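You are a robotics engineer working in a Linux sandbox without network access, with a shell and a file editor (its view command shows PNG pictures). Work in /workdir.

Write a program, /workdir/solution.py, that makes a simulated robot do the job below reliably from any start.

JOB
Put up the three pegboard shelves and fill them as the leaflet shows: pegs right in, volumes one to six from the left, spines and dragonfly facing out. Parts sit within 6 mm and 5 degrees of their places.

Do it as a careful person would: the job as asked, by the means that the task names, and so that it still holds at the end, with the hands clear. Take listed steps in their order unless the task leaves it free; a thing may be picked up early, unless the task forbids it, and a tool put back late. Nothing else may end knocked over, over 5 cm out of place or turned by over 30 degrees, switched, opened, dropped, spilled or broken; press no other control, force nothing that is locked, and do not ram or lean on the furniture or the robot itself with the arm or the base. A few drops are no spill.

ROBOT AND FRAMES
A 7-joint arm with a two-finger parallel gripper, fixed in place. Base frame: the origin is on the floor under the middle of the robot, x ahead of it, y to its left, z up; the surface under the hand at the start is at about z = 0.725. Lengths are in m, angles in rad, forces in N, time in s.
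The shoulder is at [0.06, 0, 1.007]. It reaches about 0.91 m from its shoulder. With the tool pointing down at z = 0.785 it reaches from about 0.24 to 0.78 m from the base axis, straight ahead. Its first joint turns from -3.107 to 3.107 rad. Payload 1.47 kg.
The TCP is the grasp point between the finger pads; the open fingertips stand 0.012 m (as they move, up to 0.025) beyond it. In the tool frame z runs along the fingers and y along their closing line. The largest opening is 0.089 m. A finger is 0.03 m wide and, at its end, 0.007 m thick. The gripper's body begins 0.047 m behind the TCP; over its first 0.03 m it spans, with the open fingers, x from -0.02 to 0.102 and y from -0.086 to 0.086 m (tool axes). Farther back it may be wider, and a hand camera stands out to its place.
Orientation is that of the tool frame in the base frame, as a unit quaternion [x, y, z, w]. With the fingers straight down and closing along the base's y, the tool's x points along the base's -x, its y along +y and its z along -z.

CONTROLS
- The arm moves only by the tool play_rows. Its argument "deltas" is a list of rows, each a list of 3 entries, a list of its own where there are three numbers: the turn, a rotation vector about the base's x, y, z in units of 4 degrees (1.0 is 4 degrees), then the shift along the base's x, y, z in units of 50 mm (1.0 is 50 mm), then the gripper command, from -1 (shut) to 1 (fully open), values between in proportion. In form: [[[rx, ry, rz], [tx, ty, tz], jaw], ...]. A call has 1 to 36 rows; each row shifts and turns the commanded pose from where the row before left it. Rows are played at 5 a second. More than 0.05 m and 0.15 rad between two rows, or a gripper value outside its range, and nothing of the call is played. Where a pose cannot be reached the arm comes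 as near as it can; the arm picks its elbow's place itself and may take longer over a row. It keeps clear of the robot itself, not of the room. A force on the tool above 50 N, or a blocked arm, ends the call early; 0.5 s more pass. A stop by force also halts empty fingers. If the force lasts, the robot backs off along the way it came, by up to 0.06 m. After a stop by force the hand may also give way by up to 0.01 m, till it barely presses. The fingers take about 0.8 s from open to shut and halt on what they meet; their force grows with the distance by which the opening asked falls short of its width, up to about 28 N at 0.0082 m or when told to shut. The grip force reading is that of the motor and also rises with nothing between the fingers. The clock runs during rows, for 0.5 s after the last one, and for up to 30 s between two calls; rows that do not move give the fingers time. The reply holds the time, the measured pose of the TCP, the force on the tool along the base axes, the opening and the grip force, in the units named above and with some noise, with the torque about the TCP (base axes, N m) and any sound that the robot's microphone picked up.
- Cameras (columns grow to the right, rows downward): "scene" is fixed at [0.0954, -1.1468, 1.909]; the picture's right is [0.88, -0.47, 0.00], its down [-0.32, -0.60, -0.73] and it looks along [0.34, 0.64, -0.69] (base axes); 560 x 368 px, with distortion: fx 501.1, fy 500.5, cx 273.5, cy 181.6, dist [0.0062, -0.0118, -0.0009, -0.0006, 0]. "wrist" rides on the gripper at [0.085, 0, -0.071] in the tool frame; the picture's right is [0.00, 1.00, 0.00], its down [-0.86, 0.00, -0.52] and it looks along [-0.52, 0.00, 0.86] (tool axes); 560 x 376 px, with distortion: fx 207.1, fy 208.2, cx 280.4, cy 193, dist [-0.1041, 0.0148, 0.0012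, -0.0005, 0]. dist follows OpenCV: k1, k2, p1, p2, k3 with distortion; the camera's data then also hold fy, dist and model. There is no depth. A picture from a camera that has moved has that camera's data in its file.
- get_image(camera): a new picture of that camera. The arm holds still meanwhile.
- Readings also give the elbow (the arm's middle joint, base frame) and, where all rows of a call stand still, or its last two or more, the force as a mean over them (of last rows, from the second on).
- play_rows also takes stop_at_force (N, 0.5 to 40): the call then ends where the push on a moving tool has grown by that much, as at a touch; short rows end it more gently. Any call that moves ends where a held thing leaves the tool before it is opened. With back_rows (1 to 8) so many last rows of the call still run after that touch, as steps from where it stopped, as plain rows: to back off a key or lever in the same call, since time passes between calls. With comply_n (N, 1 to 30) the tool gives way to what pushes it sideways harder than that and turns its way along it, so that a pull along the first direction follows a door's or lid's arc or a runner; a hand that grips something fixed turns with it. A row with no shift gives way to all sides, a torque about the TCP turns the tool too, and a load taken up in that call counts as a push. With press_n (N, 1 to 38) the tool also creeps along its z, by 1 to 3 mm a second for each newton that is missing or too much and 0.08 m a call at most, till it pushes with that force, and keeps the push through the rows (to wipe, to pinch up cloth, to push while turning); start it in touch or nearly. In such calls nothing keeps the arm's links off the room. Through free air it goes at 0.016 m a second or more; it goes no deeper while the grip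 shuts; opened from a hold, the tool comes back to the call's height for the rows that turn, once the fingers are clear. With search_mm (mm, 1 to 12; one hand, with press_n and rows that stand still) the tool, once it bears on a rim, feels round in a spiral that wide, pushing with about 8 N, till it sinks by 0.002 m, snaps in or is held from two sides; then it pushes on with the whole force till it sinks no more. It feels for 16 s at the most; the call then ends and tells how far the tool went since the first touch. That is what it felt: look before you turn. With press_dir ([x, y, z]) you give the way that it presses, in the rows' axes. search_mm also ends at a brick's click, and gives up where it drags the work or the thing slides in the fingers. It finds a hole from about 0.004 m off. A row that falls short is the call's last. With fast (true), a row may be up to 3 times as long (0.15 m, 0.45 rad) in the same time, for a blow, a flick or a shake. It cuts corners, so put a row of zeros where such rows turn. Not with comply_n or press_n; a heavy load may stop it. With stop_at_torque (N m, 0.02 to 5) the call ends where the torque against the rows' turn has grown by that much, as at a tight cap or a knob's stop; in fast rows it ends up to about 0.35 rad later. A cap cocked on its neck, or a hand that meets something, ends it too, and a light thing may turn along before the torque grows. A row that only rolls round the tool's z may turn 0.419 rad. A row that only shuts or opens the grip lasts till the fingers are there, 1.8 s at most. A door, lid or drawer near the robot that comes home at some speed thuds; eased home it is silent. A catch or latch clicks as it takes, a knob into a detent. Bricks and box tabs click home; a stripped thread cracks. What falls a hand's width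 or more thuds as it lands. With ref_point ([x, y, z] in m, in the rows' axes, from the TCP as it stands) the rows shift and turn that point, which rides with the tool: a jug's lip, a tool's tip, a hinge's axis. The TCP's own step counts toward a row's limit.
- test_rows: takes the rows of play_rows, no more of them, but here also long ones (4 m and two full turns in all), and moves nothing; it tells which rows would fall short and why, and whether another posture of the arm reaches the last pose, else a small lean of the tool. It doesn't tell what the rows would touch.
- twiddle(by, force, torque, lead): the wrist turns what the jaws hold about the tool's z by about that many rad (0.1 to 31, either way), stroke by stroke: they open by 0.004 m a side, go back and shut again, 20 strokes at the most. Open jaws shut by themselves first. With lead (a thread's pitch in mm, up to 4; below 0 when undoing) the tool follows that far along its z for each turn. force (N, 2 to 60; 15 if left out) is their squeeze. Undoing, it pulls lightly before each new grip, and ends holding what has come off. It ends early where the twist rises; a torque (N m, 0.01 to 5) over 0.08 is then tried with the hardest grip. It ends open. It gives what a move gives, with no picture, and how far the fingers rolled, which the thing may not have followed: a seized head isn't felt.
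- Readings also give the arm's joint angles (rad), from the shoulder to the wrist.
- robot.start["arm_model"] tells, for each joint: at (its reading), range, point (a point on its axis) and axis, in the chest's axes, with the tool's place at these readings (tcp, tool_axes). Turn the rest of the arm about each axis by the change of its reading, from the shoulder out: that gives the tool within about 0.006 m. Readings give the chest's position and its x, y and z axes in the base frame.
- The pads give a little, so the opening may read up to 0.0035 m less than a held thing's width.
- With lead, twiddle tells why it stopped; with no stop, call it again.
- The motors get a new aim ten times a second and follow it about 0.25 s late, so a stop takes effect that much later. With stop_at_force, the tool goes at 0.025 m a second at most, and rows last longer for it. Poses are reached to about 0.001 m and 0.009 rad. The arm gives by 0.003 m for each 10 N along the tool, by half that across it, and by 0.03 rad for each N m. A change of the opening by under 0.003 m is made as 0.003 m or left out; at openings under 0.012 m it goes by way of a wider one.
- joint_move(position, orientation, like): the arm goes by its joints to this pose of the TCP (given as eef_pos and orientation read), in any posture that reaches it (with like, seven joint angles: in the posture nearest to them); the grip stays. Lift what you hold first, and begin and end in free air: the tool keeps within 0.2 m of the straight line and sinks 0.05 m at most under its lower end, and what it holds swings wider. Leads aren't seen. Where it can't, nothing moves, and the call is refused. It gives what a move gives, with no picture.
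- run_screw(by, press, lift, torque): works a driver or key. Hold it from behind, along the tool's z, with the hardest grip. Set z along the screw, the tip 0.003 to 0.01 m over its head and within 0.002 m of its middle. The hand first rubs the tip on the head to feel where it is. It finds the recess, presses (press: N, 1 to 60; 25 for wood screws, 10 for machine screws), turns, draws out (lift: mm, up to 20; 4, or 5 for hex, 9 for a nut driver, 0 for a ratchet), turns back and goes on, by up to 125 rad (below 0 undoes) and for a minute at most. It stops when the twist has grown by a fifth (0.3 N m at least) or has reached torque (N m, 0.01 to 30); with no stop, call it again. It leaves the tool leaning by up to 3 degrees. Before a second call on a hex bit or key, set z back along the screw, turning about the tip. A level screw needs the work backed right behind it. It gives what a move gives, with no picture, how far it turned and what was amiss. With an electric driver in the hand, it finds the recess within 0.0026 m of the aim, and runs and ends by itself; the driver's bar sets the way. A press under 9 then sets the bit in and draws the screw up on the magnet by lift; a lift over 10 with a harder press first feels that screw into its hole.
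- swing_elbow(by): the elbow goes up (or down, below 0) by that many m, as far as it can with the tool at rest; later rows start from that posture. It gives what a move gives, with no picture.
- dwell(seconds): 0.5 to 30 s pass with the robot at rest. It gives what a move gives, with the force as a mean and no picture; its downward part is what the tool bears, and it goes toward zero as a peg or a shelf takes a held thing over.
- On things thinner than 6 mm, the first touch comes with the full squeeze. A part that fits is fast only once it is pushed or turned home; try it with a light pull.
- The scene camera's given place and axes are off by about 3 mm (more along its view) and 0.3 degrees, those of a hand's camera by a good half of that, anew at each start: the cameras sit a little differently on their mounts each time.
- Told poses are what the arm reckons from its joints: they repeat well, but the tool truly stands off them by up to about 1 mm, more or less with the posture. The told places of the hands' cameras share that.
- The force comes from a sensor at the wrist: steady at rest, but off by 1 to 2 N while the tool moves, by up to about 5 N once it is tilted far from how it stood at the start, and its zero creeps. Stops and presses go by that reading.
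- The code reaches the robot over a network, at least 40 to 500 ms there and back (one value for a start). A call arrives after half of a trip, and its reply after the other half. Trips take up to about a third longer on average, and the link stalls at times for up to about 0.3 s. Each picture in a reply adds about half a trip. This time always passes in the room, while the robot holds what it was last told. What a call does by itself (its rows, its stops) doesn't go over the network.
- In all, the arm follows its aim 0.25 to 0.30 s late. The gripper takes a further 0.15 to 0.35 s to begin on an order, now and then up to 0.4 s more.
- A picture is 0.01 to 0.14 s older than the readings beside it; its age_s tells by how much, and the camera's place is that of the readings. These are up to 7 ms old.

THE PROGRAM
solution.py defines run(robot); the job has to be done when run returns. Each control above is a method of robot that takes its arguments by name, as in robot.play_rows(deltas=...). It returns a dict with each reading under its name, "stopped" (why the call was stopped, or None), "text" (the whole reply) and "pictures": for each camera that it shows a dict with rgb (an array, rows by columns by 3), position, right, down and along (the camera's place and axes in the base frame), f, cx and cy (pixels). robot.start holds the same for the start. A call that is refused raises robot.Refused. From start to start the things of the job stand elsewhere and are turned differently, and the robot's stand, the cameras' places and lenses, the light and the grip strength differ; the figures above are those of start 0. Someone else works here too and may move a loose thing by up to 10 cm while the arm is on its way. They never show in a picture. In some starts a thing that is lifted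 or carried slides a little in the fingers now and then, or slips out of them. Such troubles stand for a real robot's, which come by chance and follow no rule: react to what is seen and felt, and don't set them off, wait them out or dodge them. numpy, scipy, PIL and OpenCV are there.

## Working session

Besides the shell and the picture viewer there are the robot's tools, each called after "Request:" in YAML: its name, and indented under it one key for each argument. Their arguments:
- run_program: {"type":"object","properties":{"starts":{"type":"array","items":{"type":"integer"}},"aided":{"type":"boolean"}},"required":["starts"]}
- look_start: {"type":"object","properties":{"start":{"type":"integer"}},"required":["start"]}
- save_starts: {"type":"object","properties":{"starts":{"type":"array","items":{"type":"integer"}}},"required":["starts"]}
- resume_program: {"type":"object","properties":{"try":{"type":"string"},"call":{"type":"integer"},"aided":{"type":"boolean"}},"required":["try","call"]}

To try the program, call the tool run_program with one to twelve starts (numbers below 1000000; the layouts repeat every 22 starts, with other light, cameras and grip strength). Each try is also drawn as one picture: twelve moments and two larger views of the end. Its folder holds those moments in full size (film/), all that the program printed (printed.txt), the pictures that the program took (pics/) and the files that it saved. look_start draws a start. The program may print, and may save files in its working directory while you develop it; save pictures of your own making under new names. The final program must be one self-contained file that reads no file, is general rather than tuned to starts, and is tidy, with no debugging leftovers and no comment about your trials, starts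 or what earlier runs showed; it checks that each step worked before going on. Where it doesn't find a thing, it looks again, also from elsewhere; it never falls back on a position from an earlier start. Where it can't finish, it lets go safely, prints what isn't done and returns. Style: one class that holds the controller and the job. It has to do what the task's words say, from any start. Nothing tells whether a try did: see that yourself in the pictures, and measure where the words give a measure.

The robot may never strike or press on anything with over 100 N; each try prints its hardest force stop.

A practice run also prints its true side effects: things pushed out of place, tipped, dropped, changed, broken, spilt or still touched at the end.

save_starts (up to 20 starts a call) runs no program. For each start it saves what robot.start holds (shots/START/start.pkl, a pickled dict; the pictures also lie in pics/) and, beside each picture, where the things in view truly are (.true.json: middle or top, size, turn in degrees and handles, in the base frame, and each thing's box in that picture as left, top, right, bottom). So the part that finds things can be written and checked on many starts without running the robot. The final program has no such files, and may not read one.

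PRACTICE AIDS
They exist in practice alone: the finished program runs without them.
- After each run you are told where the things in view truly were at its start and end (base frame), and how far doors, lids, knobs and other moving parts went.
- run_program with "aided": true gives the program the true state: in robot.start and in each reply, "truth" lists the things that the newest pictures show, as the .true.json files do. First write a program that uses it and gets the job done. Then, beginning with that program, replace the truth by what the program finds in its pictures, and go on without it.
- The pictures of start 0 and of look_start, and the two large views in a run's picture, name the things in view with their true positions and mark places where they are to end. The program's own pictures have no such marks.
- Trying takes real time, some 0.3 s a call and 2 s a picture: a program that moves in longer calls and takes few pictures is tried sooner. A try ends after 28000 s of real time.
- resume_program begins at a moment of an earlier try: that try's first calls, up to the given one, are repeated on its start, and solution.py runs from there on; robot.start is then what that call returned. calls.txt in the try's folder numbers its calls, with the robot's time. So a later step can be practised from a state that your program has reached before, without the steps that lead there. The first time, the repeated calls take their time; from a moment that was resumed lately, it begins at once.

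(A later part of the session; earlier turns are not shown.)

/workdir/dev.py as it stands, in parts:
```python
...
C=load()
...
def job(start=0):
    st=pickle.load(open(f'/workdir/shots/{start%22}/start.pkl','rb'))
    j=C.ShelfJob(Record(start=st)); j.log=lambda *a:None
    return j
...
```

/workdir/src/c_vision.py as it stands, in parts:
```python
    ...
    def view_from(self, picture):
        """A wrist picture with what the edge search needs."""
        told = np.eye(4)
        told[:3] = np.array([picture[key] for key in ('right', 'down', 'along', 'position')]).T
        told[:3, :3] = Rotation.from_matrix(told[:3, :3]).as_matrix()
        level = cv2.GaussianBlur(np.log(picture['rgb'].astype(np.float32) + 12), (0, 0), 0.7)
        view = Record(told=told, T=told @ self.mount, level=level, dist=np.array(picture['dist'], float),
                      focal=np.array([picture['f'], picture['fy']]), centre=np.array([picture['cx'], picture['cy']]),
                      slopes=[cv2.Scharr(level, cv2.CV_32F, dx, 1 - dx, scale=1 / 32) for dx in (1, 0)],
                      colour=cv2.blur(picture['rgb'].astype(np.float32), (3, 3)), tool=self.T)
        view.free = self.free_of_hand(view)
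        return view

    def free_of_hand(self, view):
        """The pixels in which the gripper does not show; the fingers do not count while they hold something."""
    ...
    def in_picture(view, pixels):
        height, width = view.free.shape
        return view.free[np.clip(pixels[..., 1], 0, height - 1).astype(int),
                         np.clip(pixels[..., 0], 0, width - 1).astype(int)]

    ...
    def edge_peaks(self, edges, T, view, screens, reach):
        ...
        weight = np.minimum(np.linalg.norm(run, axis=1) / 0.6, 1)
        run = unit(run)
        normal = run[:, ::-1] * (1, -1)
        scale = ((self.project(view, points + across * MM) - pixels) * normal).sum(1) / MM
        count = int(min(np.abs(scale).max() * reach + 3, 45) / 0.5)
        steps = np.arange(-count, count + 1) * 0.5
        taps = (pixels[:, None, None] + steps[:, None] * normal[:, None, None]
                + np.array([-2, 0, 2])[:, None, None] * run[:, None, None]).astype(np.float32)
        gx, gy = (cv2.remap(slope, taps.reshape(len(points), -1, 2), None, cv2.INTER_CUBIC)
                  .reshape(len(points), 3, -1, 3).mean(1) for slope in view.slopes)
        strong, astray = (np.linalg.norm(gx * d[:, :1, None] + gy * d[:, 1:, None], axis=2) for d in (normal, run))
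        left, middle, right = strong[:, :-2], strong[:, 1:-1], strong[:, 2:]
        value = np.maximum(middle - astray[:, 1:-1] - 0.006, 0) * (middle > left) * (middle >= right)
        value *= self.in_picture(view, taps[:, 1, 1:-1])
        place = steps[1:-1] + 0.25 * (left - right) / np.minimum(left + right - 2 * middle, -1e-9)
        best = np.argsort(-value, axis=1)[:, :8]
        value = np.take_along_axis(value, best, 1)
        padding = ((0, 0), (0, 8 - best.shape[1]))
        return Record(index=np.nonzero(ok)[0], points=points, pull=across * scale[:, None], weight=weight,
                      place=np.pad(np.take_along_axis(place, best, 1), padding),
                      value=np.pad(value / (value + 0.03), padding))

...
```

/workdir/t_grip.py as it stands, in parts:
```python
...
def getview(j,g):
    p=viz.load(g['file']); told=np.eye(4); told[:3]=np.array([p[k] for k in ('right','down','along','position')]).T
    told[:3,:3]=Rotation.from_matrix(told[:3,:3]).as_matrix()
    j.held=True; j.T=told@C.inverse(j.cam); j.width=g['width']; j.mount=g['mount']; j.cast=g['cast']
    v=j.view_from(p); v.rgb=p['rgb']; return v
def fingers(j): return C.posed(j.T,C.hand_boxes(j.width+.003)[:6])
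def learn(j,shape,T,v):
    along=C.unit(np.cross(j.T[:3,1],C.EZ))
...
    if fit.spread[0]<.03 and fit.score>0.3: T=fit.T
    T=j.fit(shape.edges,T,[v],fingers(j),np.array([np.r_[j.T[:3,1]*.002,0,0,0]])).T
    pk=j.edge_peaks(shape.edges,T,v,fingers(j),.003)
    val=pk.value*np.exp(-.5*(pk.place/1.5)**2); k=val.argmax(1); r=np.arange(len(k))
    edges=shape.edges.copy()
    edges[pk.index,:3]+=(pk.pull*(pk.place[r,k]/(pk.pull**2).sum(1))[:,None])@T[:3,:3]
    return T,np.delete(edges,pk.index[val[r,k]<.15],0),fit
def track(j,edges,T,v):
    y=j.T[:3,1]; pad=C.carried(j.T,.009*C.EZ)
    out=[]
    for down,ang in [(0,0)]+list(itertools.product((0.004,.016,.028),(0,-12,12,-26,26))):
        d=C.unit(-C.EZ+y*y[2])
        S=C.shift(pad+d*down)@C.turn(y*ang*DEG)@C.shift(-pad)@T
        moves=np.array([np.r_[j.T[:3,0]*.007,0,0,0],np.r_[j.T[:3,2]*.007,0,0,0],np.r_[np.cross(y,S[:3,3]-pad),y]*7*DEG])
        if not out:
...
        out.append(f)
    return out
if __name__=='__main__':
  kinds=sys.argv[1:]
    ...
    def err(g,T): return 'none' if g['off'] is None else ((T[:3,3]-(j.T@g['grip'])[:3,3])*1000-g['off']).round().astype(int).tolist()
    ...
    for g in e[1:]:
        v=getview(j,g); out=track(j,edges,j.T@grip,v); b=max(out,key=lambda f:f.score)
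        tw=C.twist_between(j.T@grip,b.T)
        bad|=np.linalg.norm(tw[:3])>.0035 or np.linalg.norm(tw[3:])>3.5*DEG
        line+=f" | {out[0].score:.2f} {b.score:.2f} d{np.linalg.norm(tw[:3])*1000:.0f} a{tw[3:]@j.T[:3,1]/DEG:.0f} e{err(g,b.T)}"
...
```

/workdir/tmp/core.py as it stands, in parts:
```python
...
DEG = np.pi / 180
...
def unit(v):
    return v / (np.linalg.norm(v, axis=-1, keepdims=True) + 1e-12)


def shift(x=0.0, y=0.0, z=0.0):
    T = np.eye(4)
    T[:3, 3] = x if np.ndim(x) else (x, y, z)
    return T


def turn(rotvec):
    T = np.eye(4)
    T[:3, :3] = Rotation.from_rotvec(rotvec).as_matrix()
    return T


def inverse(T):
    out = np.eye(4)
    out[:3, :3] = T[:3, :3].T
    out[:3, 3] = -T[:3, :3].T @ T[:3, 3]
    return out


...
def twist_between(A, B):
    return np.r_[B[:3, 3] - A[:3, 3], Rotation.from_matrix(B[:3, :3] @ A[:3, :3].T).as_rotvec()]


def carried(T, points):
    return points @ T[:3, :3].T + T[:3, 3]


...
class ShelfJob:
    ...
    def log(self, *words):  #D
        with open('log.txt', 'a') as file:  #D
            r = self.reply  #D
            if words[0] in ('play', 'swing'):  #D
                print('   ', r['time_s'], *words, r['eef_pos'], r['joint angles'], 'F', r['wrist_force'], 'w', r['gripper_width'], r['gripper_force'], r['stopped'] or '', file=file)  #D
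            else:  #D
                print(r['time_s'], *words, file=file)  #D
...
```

View /workdir/tmp/m.png

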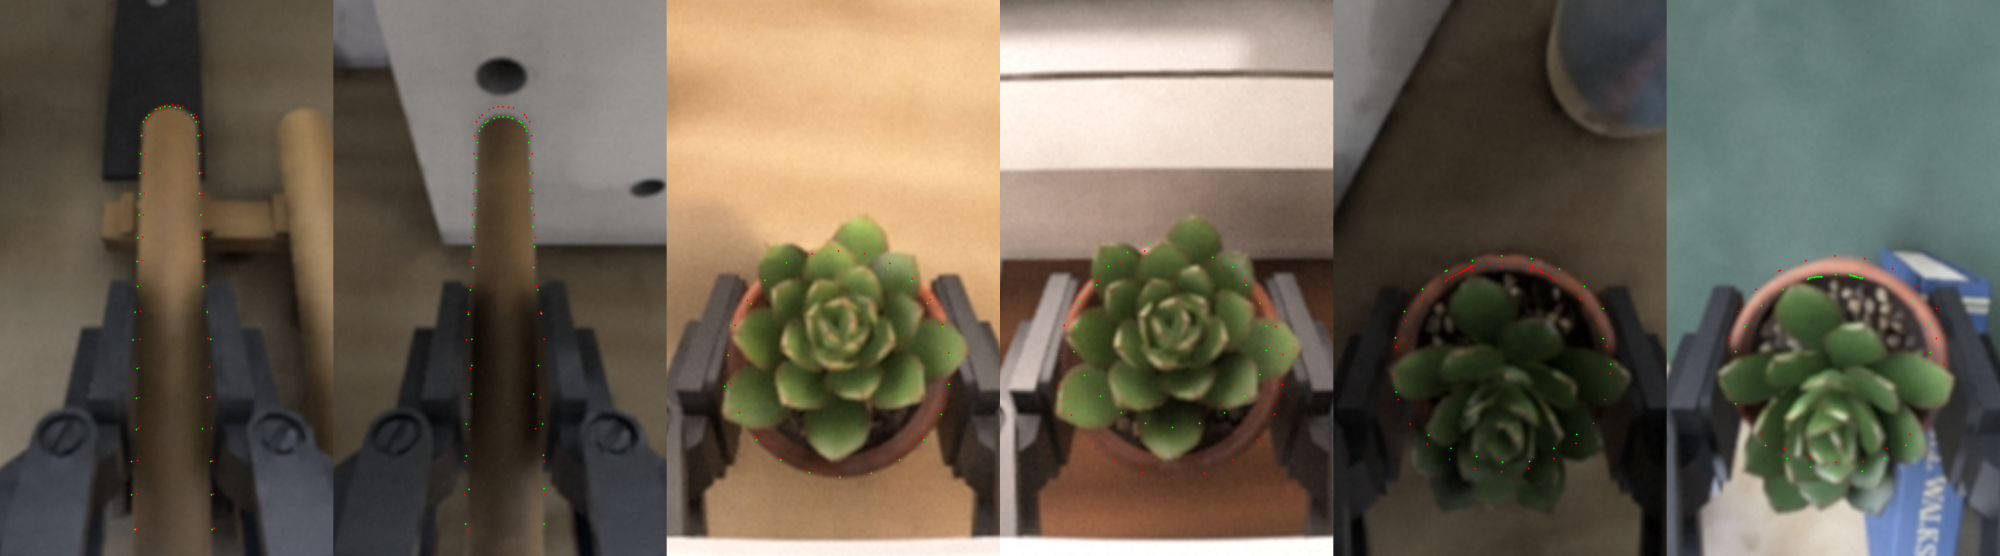

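```bash
cd /workdir && python - <<'E'
p='src/c_vision.py'; s=open(p).read()
old=s[s.index("        level = cv2.GaussianBlur(np.log"):s.index("        view.free = self.free_of_hand(view)")]
s=s.replace(old,'''        light = cv2.GaussianBlur(picture['rgb'].astype(np.float32) + 12, (0, 0), 0.7)
        view = Record(told=told, T=told @ self.mount, level=np.log(light), dist=np.array(picture['dist'], float),
                      focal=np.array([picture['f'], picture['fy']]), centre=np.array([picture['cx'], picture['cy']]),
                      layers=[light] + [cv2.Scharr(light, cv2.CV_32F, dx, 1 - dx, scale=1 / 32) for dx in (1, 0)],
                      colour=cv2.blur(picture['rgb'].astype(np.float32), (3, 3)), tool=self.T)
''')
old=s[s.index("        gx, gy = (cv2.remap(slope, taps"):s.index("        value *= self.in_picture(view, taps")]
s=s.replace(old,'''        light, gx, gy = (cv2.remap(layer, taps.reshape(len(points), -1, 2), None, cv2.INTER_CUBIC)
                         .reshape(len(points), 3, -1, 3).mean(1) for layer in view.layers)
        step, astray = (gx * d[:, :1, None] + gy * d[:, 1:, None] for d in (normal, run))
        strong, light = np.linalg.norm(step, axis=2), np.maximum(light, 6)
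        left, middle, right = strong[:, :-2], strong[:, 1:-1], strong[:, 2:]
        value = np.linalg.norm(step / light, axis=2) - np.linalg.norm(astray / light, axis=2)
        value = np.maximum(value[:, 1:-1] - 0.006, 0) * (middle > left) * (middle >= right)
''')
open(p,'w').write(s)
E
grep -n "slopes" src/*.py | grep -v a_head; for k in book "long board" "short board" peg bookend frame vase; do python t_grip.py "$k" | cut -c5-; done
```

```text
start8 119 volume 3 e[-5,0,0] r0.79 | 0.58 0.59 d1 a1 e[-5,0,0] | 0.54 0.54 d1 a0 e[-2,4,1]
start8 207 volume 5 e[-5,-3,0] r0.71 | 0.56 0.56 d1 a0 e[-5,-2,0] | 0.52 0.53 d2 a3 e[-2,3,-2]
start8 130 volume 3 e[-5,1,0] r0.77 | 0.62 0.62 d0 a-0 e[-4,1,0] | 0.56 0.56 d0 a-1 e[-1,4,0]
start8 218 volume 5 e[-4,-2,0] r0.77 | 0.65 0.65 d0 a0 e[-4,-1,-2] | 0.60 0.60 d0 a-0 e[-1,4,0]
start12 332 volume 3 e[-10,0,0] r0.76 | 0.62 0.62 d0 a-0 e[-10,0,0] | 0.64 0.64 d0 a0 e[-8,6,0]
start13 790 volume 6 e[-2,0,0] r0.77 | 0.71 0.71 d0 a-0 e[-2,0,0] | 0.55 0.67 d7 a-4 e[-1,0,-1]
start14 118 volume 6 e[0,0,0] r0.77 | 0.57 0.65 d6 a3 e[0,0,0] | 0.53 0.62 d10 a5 e[0,-1,0]
start14 803 volume 2 e[0,-2,0] r0.77 | 0.70 0.70 d0 a-0 e[1,-1,0] | 0.51 0.69 d7 a-8 e[1,0,-1]
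start15 179 volume 5 e[0,1,0] r0.77 | 0.71 0.71 d1 a-0 e[0,1,-1] | 0.52 0.59 d4 a-3 e[0,2,0]
start17 85 volume 3 e[7,0,0] r0.77 | 0.63 0.63 d1 a1 e[8,1,0] | 0.54 0.55 d1 a-0 e[2,-7,0]
start18 101 volume 1 e[-4,0,0] r0.79 | 0.67 0.67 d1 a0 e[-3,0,0]
start18 134 volume 3 e[-4,1,0] r0.80 | 0.66 0.66 d0 a0 e[-3,1,0] | 0.55 0.55 d1 a0 e[-1,3,1]
start18 669 volume 5 e[0,0,0] r0.76 | 0.31 0.69 d25 a-1 e[0,1,-1]
start19 106 volume 1 e[4,0,0] r0.78 | 0.64 0.64 d0 a-0 e[3,-1,1] | 0.59 0.59 d1 a-0 e[1,-3,-1]
start19 251 volume 5 e[-1,-1,0] r0.76 | 0.73 0.73 d0 a-0 e[-1,-1,0] | 0.61 0.61 d5 a1 e[1,-4,0]
start7 664 long boa e[-1,0,0] r0.66 | 0.51 0.54 d7 a-0 e[-1,7,-1] | 0.51 0.51 d1 a-2 e[0,1,0]
start7 698 long boa e[-1,0,-1] r0.63 | 0.51 0.51 d0 a-0 e[0,0,0] | 0.49 0.50 d4 a-1 e[0,-3,0]
start8 524 long boa e[0,0,-1] r0.65 | 0.49 0.50 d1 a1 e[1,-1,-1] | 0.50 0.50 d9 a-1 e[-8,-1,0]
start8 671 long boa e[-2,-2,0] r0.73 | 0.54 0.55 d8 a-0 e[-11,-4,0] | 0.62 0.62 d0 a0 e[0,-4,0]
start14 416 long boa e[0,1,-1] r0.60 | 0.14 0.36 d28 a-4 e[0,9,-1] | 0.13 0.38 d28 a-5 e[-5,6,-1]
start15 402 long boa e[1,1,-2] r0.40 | 0.26 0.28 d5 a-0 e[1,7,-3] | 0.28 0.29 d5 a-0 e[1,7,-1]
start17 608 long boa e[0,2,0] r0.59 | 0.54 0.54 d0 a-0 e[1,2,0] | 0.40 0.45 d6 a-1 e[1,2,-2]
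start18 630 long boa e[3,0,-1] r0.66 | 0.40 0.51 d4 a3 e[3,-2,1] | 0.18 0.29 d9 a4 e[0,-6,-1]
start19 497 long boa e[2,1,-1] r0.42 | 0.29 0.29 d0 a-1 e[2,1,0] | 0.26 0.31 d9 a-2 e[1,-8,1]
start17 651 left boa e[1,2,-1] r0.62 | 0.20 0.45 d24 a0 e[1,3,0]
start7 440 peg 3 e[-1,0,0] r0.60 | 0.47 0.49 d4 a1 e[-5,0,2] | 0.49 0.49 d4 a2 e[-5,1,0]
start8 353 peg 2 e[-1,0,0] r0.68 | 0.55 0.55 d0 a-0 e[0,1,-1] | 0.59 0.61 d5 a-4 e[4,1,-2]
start3 434 peg 4 e[2,-1,0] r0.62 | 0.48 0.48 d4 a-2 e[5,-1,-2] | 0.58 0.58 d2 a-0 e[3,-1,-2]
start7 480 peg 3 e[-1,1,0] r0.59 | 0.39 0.43 d5 a2 e[-6,0,2] | 0.46 0.48 d2 a2 e[-2,0,0]
start8 367 peg 2 e[-1,1,0] r0.67 | 0.55 0.55 d1 a1 e[1,0,-1] | 0.56 0.60 d4 a-0 e[3,1,-3]
start12 237 peg 1 e[1,-1,0] r0.68 | 0.63 0.63 d1 a1 e[1,-2,-2] | 0.50 0.56 d4 a-2 e[-1,0,4]
start12 366 peg 3 e[1,-1,0] r0.62 | 0.50 0.51 d5 a4 e[-4,-1,2] | 0.48 0.52 d6 a7 e[-5,-1,0]
start13 311 peg 4 e[1,0,0] r0.59 | 0.54 0.56 d1 a1 e[0,0,-1] | 0.57 0.59 d4 a-1 e[4,0,-3]
start13 358 peg 5 e[1,0,0] r0.67 | 0.58 0.58 d0 a1 e[1,2,-1] | 0.53 0.54 d6 a-4 e[6,0,-2]
start14 191 peg 1 e[0,1,0] r0.68 | 0.55 0.56 d3 a-0 e[3,1,-2] | 0.51 0.52 d5 a4 e[1,1,-3]
start14 280 peg 3 e[1,0,0] r0.56 | 0.44 0.47 d6 a-5 e[6,0,-3] | 0.51 0.51 d1 a-1 e[2,1,2]
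start16 450 peg 5 e[2,0,0] r0.67 | 0.60 0.60 d0 a0 e[1,1,-1] | 0.56 0.57 d5 a-3 e[6,0,-3]
start17 306 peg 1 e[0,-1,0] r0.71 | 0.62 0.63 d0 a1 e[0,-1,-1] | 0.58 0.60 d7 a-3 e[6,-1,-3]
start18 290 peg 1 e[0,1,0] r0.69 | 0.62 0.63 d2 a0 e[0,1,-2] | 0.36 0.56 d7 a-4 e[4,1,-3]
start19 363 peg 2 e[1,-2,0] r0.53 | 0.54 0.54 d1 a-0 e[1,-1,0] | 0.50 0.52 d6 a-6 e[6,-1,2]
start19 454 peg 4 e[1,-1,0] r0.58 | 0.56 0.56 d4 a4 e[-3,-1,0] | 0.57 0.58 d1 a1 e[-1,-1,-1]
start3 1226 right bo e[0,-1,0] r0.65 | 0.50 0.51 d2 a-4 e[0,-2,-2] | 0.58 0.58 d1 a2 e[0,0,1]
start7 265 left boo enone r0.66 | 0.46 0.58 d13 a-11 enone | 0.45 0.53 d7 a-6 enone
start12 131 left boo e[-2,1,0] r0.65 | 0.50 0.53 d2 a-3 e[-2,1,3] | 0.50 0.51 d2 a-5 e[-2,-1,2]
start12 1094 right bo enone r0.51 | 0.31 0.33 d19 a-18 enone | 0.35 0.35 d1 a-1 enone
start14 1021 right bo e[5,2,0] r0.52 | 0.43 0.43 d0 a0 e[4,3,0]
start19 178 left boo e[3,-2,-1] r0.64 | 0.44 0.49 d3 a6 e[5,-4,-1] | 0.49 0.52 d3 a6 e[5,-4,-3]
start13 906 vase enone r0.76 | 0.71 0.71 d1 a0 enone | 0.41 0.41 d5 a-2 enone
start17 272 vase enone r0.70 | 0.61 0.61 d1 a-0 enone | 0.47 0.47 d4 a2 enone
start18 255 vase enone r0.59 | 0.42 0.43 d8 a2 enone | 0.36 0.45 d3 a1 enone
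```

```bash
cd /workdir && python - <<'E'
p='t_grip.py'; s=open(p).read()
s=s.replace("    fit=j.fit(shape.edges,T,[v],fingers(j),np.array([np.r_[along*.012,0,0,0]]))\n    if fit.spread[0]<.03 and fit.score>0.3: T=fit.T","""    ends=shape.edges[np.abs(shape.edges[:,3:6]@T[:3,:3].T@j.T[:3,1])>.7]
    fit=j.fit(ends,T,[v],fingers(j),np.array([np.r_[along*.012,0,0,0]]))
    stay=j.fit(ends,T,[v],fingers(j),np.array([np.r_[along*.002,0,0,0]]))
    if fit.score>max(0.3,stay.score+.08): T=fit.T
    elif stay.score>.2: T=stay.T""")
old=s[s.index("def track("):s.index("if __name__")]
s=s.replace(old,'''def track(j,edges,T,v,before):
    y=j.T[:3,1]; pad=C.carried(j.T,.009*C.EZ)
    d=j.T[:3,:3]@C.unit((-before[2,:3]-j.T[2,:3])*(1,0,1))
    out=[]
    for down,ang in [(0,0)]+list(itertools.product((0.004,.016,.028),(0,-12,12,-26,26))):
        S=C.shift(pad+d*down)@C.turn(y*ang*DEG)@C.shift(-pad)@T
        moves=np.array([np.r_[d*.007,0,0,0],np.r_[np.cross(d,y)*(.001+.15*down),0,0,0],np.r_[np.cross(y,S[:3,3]-pad),y]*7*DEG])
        if not out:
            f=j.fit(edges,S,[v],fingers(j),moves*.1,(1,))
        else: f=j.fit(edges,S,[v],fingers(j),moves)
        tw=C.twist_between(T,f.T)
        f.merit=f.score-.05*bool(out)-1.0*np.linalg.norm(tw[:3])-.1*np.linalg.norm(tw[3:])
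        out.append(f)
    return out
''')
s=s.replace("v=getview(j,g); out=track(j,edges,j.T@grip,v); b=max(out,key=lambda f:f.score)","before=j.T; v=getview(j,g); out=track(j,edges,j.T@grip,v,before); b=max(out,key=lambda f:f.merit)")
s=s.replace("bad|=np.linalg.norm(tw[:3])>.0035 or np.linalg.norm(tw[3:])>3.5*DEG","bad|=b is not out[0] or (g['off'] is not None and np.abs(err(g,b.T)).max()>4)\n        if b is not out[0]: grip=C.inverse(j.T)@b.T")
open(p,'w').write(s)
E
for k in book "long board" "short board" peg bookend frame vase; do python t_grip.py "$k" | cut -c5-; done
```

```text
start13 790 volume 6 e[-2,0,0] r0.77 | 0.71 0.71 d0 a-0 e[-2,0,0] | 0.53 0.67 d6 a-4 e[-1,0,-1]
start14 118 volume 6 e[0,0,0] r0.77 | 0.56 0.64 d6 a3 e[0,0,0] | 0.49 0.63 d7 a2 e[0,0,-3]
start14 803 volume 2 e[0,-2,0] r0.77 | 0.70 0.70 d0 a-0 e[1,-1,0] | 0.51 0.69 d7 a-7 e[0,0,0]
start14 935 volume 5 e[1,-1,0] r0.79 | 0.70 0.70 d0 a0 e[2,-2,3] | 0.62 0.71 d3 a-3 e[3,-1,0]
start15 179 volume 5 e[0,1,0] r0.77 | 0.71 0.71 d1 a-0 e[0,1,-1] | 0.52 0.59 d4 a-2 e[1,2,0]
start18 101 volume 1 e[-4,0,0] r0.79 | 0.67 0.67 d0 a0 e[-3,0,0]
start18 134 volume 3 e[-4,1,0] r0.80 | 0.66 0.66 d0 a0 e[-3,1,0] | 0.55 0.55 d0 a0 e[-1,3,1]
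start18 669 volume 5 e[-2,0,0] r0.79 | 0.28 0.70 d25 a0 e[-1,1,-1]
start14 416 long boa e[0,1,-1] r0.60 | 0.12 0.37 d28 a-5 e[-1,9,-1] | 0.37 0.37 d1 a-0 e[-5,6,-1]
start17 608 long boa e[0,2,0] r0.59 | 0.54 0.54 d0 a-0 e[1,2,0] | 0.40 0.48 d5 a-1 e[0,2,-2]
start18 630 long boa e[3,0,-1] r0.66 | 0.39 0.48 d4 a3 e[2,-1,1] | 0.24 0.24 d0 a-1 e[-3,-1,-1]
start17 651 left boa e[1,2,-1] r0.62 | 0.21 0.45 d24 a0 e[1,3,0]
start8 367 peg 2 e[-1,1,0] r0.67 | 0.55 0.55 d1 a1 e[0,0,-1] | 0.53 0.59 d4 a0 e[2,1,-3]
start14 369 peg 4 e[4,0,0] r0.57 | 0.51 0.51 d1 a1 e[4,1,-2] | 0.53 0.53 d2 a1 e[5,1,-1]
start18 290 peg 1 e[-1,1,0] r0.69 | 0.64 0.64 d1 a-0 e[-1,1,-1] | 0.25 0.54 d7 a0 e[0,1,-5]
start3 1226 right bo e[0,-5,0] r0.62 | 0.42 0.42 d0 a1 e[0,-5,0] | 0.36 0.36 d0 a-2 e[-4,-3,1]
start14 1021 right bo e[5,2,0] r0.52 | 0.43 0.43 d0 a0 e[4,3,0]
start17 272 vase enone r0.77 | 0.70 0.70 d0 a-1 enone | 0.22 0.52 d5 a3 enone
start18 255 vase enone r0.68 | 0.41 0.47 d2 a1 enone | 0.38 0.38 d2 a-2 enone
```

```bash
cd /workdir
cat runs/01[56]_start*/log.txt | grep '^    ' | sed -E 's/.* w [0-9.]+ [-0-9.]+ ?//' | sed -E 's/[0-9.]+/N/g' | sort | uniq -c | sort -rn | head -20; python -c "
from dev import *
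j=job(0); print(j.limits.round(2)); print(j.points.round(3))"; cat resume.py tmp/exp_tr.py plot.py | head -80
```

```text
   5074 
    166 stopped in row N: the force on the tool changed by as much as was asked; the commanded pose now lies on the row's line, as far along as the tool got
      6 stopped in row N: the held thing left the tool; the commanded pose is now the measured one
      2 the held thing left the tool; the commanded pose is now the measured one
      2 stopped in row N: the force on the tool passed its limit at N N (the readings are from after the stop); the commanded pose is now the measured one
[[-3.05 -2.02 -3.05 -0.05 -3.05 -1.66 -3.05]
 [ 3.05  2.06  3.05  3.16  3.05  3.11  3.05]]
[[ 0.06  -0.     1.007]
 [ 0.06  -0.     1.007]
 [ 0.006 -0.207  1.207]
 [ 0.047 -0.191  1.235]
 [ 0.326 -0.068  1.409]
 [ 0.326 -0.068  1.409]
 [ 0.391 -0.028  1.312]]
"""python resume.py RUNFOLDER LABEL[#n] [extra code file]: builds solution.py that starts from a checkpoint; prints the call number"""
import sys,pickle,base64,re,subprocess,zlib
run,label=sys.argv[1:3]
n=0
if '#' in label: label,n=label.split('#'); n=int(n)
S=[]
with open(f'runs/{run}/states.pkl','rb') as f:
    while True:
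        try: S.append(pickle.load(f))
        except EOFError: break
t,_,state=[x for x in S if x[1]==label][n]
for th in state['things']: th.shape=None
blob=base64.b64encode(zlib.compress(pickle.dumps(state))).decode()
extra=open(sys.argv[3]).read() if len(sys.argv)>3 else 'def go(job):\n    job.work()\n'
open('tmp/tail.py','w').write(f'''

{extra}

def run(robot):
    import pickle, base64, zlib
    np.set_printoptions(suppress=True, linewidth=200)
    job = ShelfJob.__new__(ShelfJob)
    job.__dict__.update(pickle.loads(zlib.decompress(base64.b64decode({blob!r}))))
    job.robot, job.masks = robot, {{}}
    for thing in job.things:
        thing.shape = KINDS[thing.kind]
    job.note(robot.play_rows(deltas=[job.row()]))
    go(job)
''')
subprocess.run(['python','build.py','tmp/tail.py'])
print('time',t)
lines=open(f'runs/{run}/calls.txt').read().splitlines()
print('call',[l for l in lines if float(l.split()[1])<=t+0.3][-1])


def run(robot):
    import traceback
    np.set_printoptions(suppress=True, linewidth=200)
    job = ShelfJob(robot)
    job.survey()
    def guarded(f, *a):
        try:
            f(*a)
            return True
        except (RuntimeError, TypeError, AttributeError) as e:
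            job.log('ERROR', e, [x.name for x in traceback.extract_tb(e.__traceback__)][2:], job.T[:3, 3].round(3))
            robot.dwell(seconds=2)
            job.truth = robot.get_image(camera='scene').get('truth'); job.audit()
            job.rise(0.08); job.look()
            if job.held:
                job.log('ABORT'); raise SystemExit
            job.rise(0.08); job.look()
            job.set_jaws(0.06)
            return False
    try:
        for _ in range(3):
            def room():
                for t in job.things:
                    t.movable = t.movable and t.T is not None
                job.clear_shelf_room()
            if guarded(room):
                break
        for thing in job.things:
            if thing.name == 'peg 5':
                guarded(job.free_long_board)
            for _ in range(2):
                if not thing.placed and thing.T is not None:
                    guarded(job.bring, thing)
        job.truth = robot.get_image(camera='scene').get('truth'); job.audit()
    except SystemExit:
        pass
from dev import *
COL={'book':(60,60,220),'bookend':(0,0,0),'vase':(0,170,220),'plant':(0,170,0),'frame':(220,140,0),'peg':(200,170,120),'short board':(130,70,40),'long board':(130,70,40)}
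def plot(things,B,title,k=330,y0=-0.62):
    W=int((0.6-y0)*k); im=np.full((int(.72*k),W,3),255,np.uint8)
    def px(p): return np.c_[(0.6-p[:,1])*k,(0.92-p[:,0])*k].astype(np.int32)
    for b in C.posed(B,C.FURNITURE)[[0,1,2,3,4,6]]: cv2.polylines(im,[cv2.convexHull(px(C.corners(b)))],True,(170,170,170))
    for r in (0.78,): cv2.circle(im,tuple(map(int,px(np.zeros((1,3)))[0])),int(r*k),(255,200,200))
    for n,kind,p,y in C.LEAFLET:
        if 'board' in kind: cv2.polylines(im,[cv2.convexHull(px(C.corners(C.posed(B@C.shift(np.array(p)*.001),C.KINDS[kind].box)[0])))],True,(255,200,120))
```

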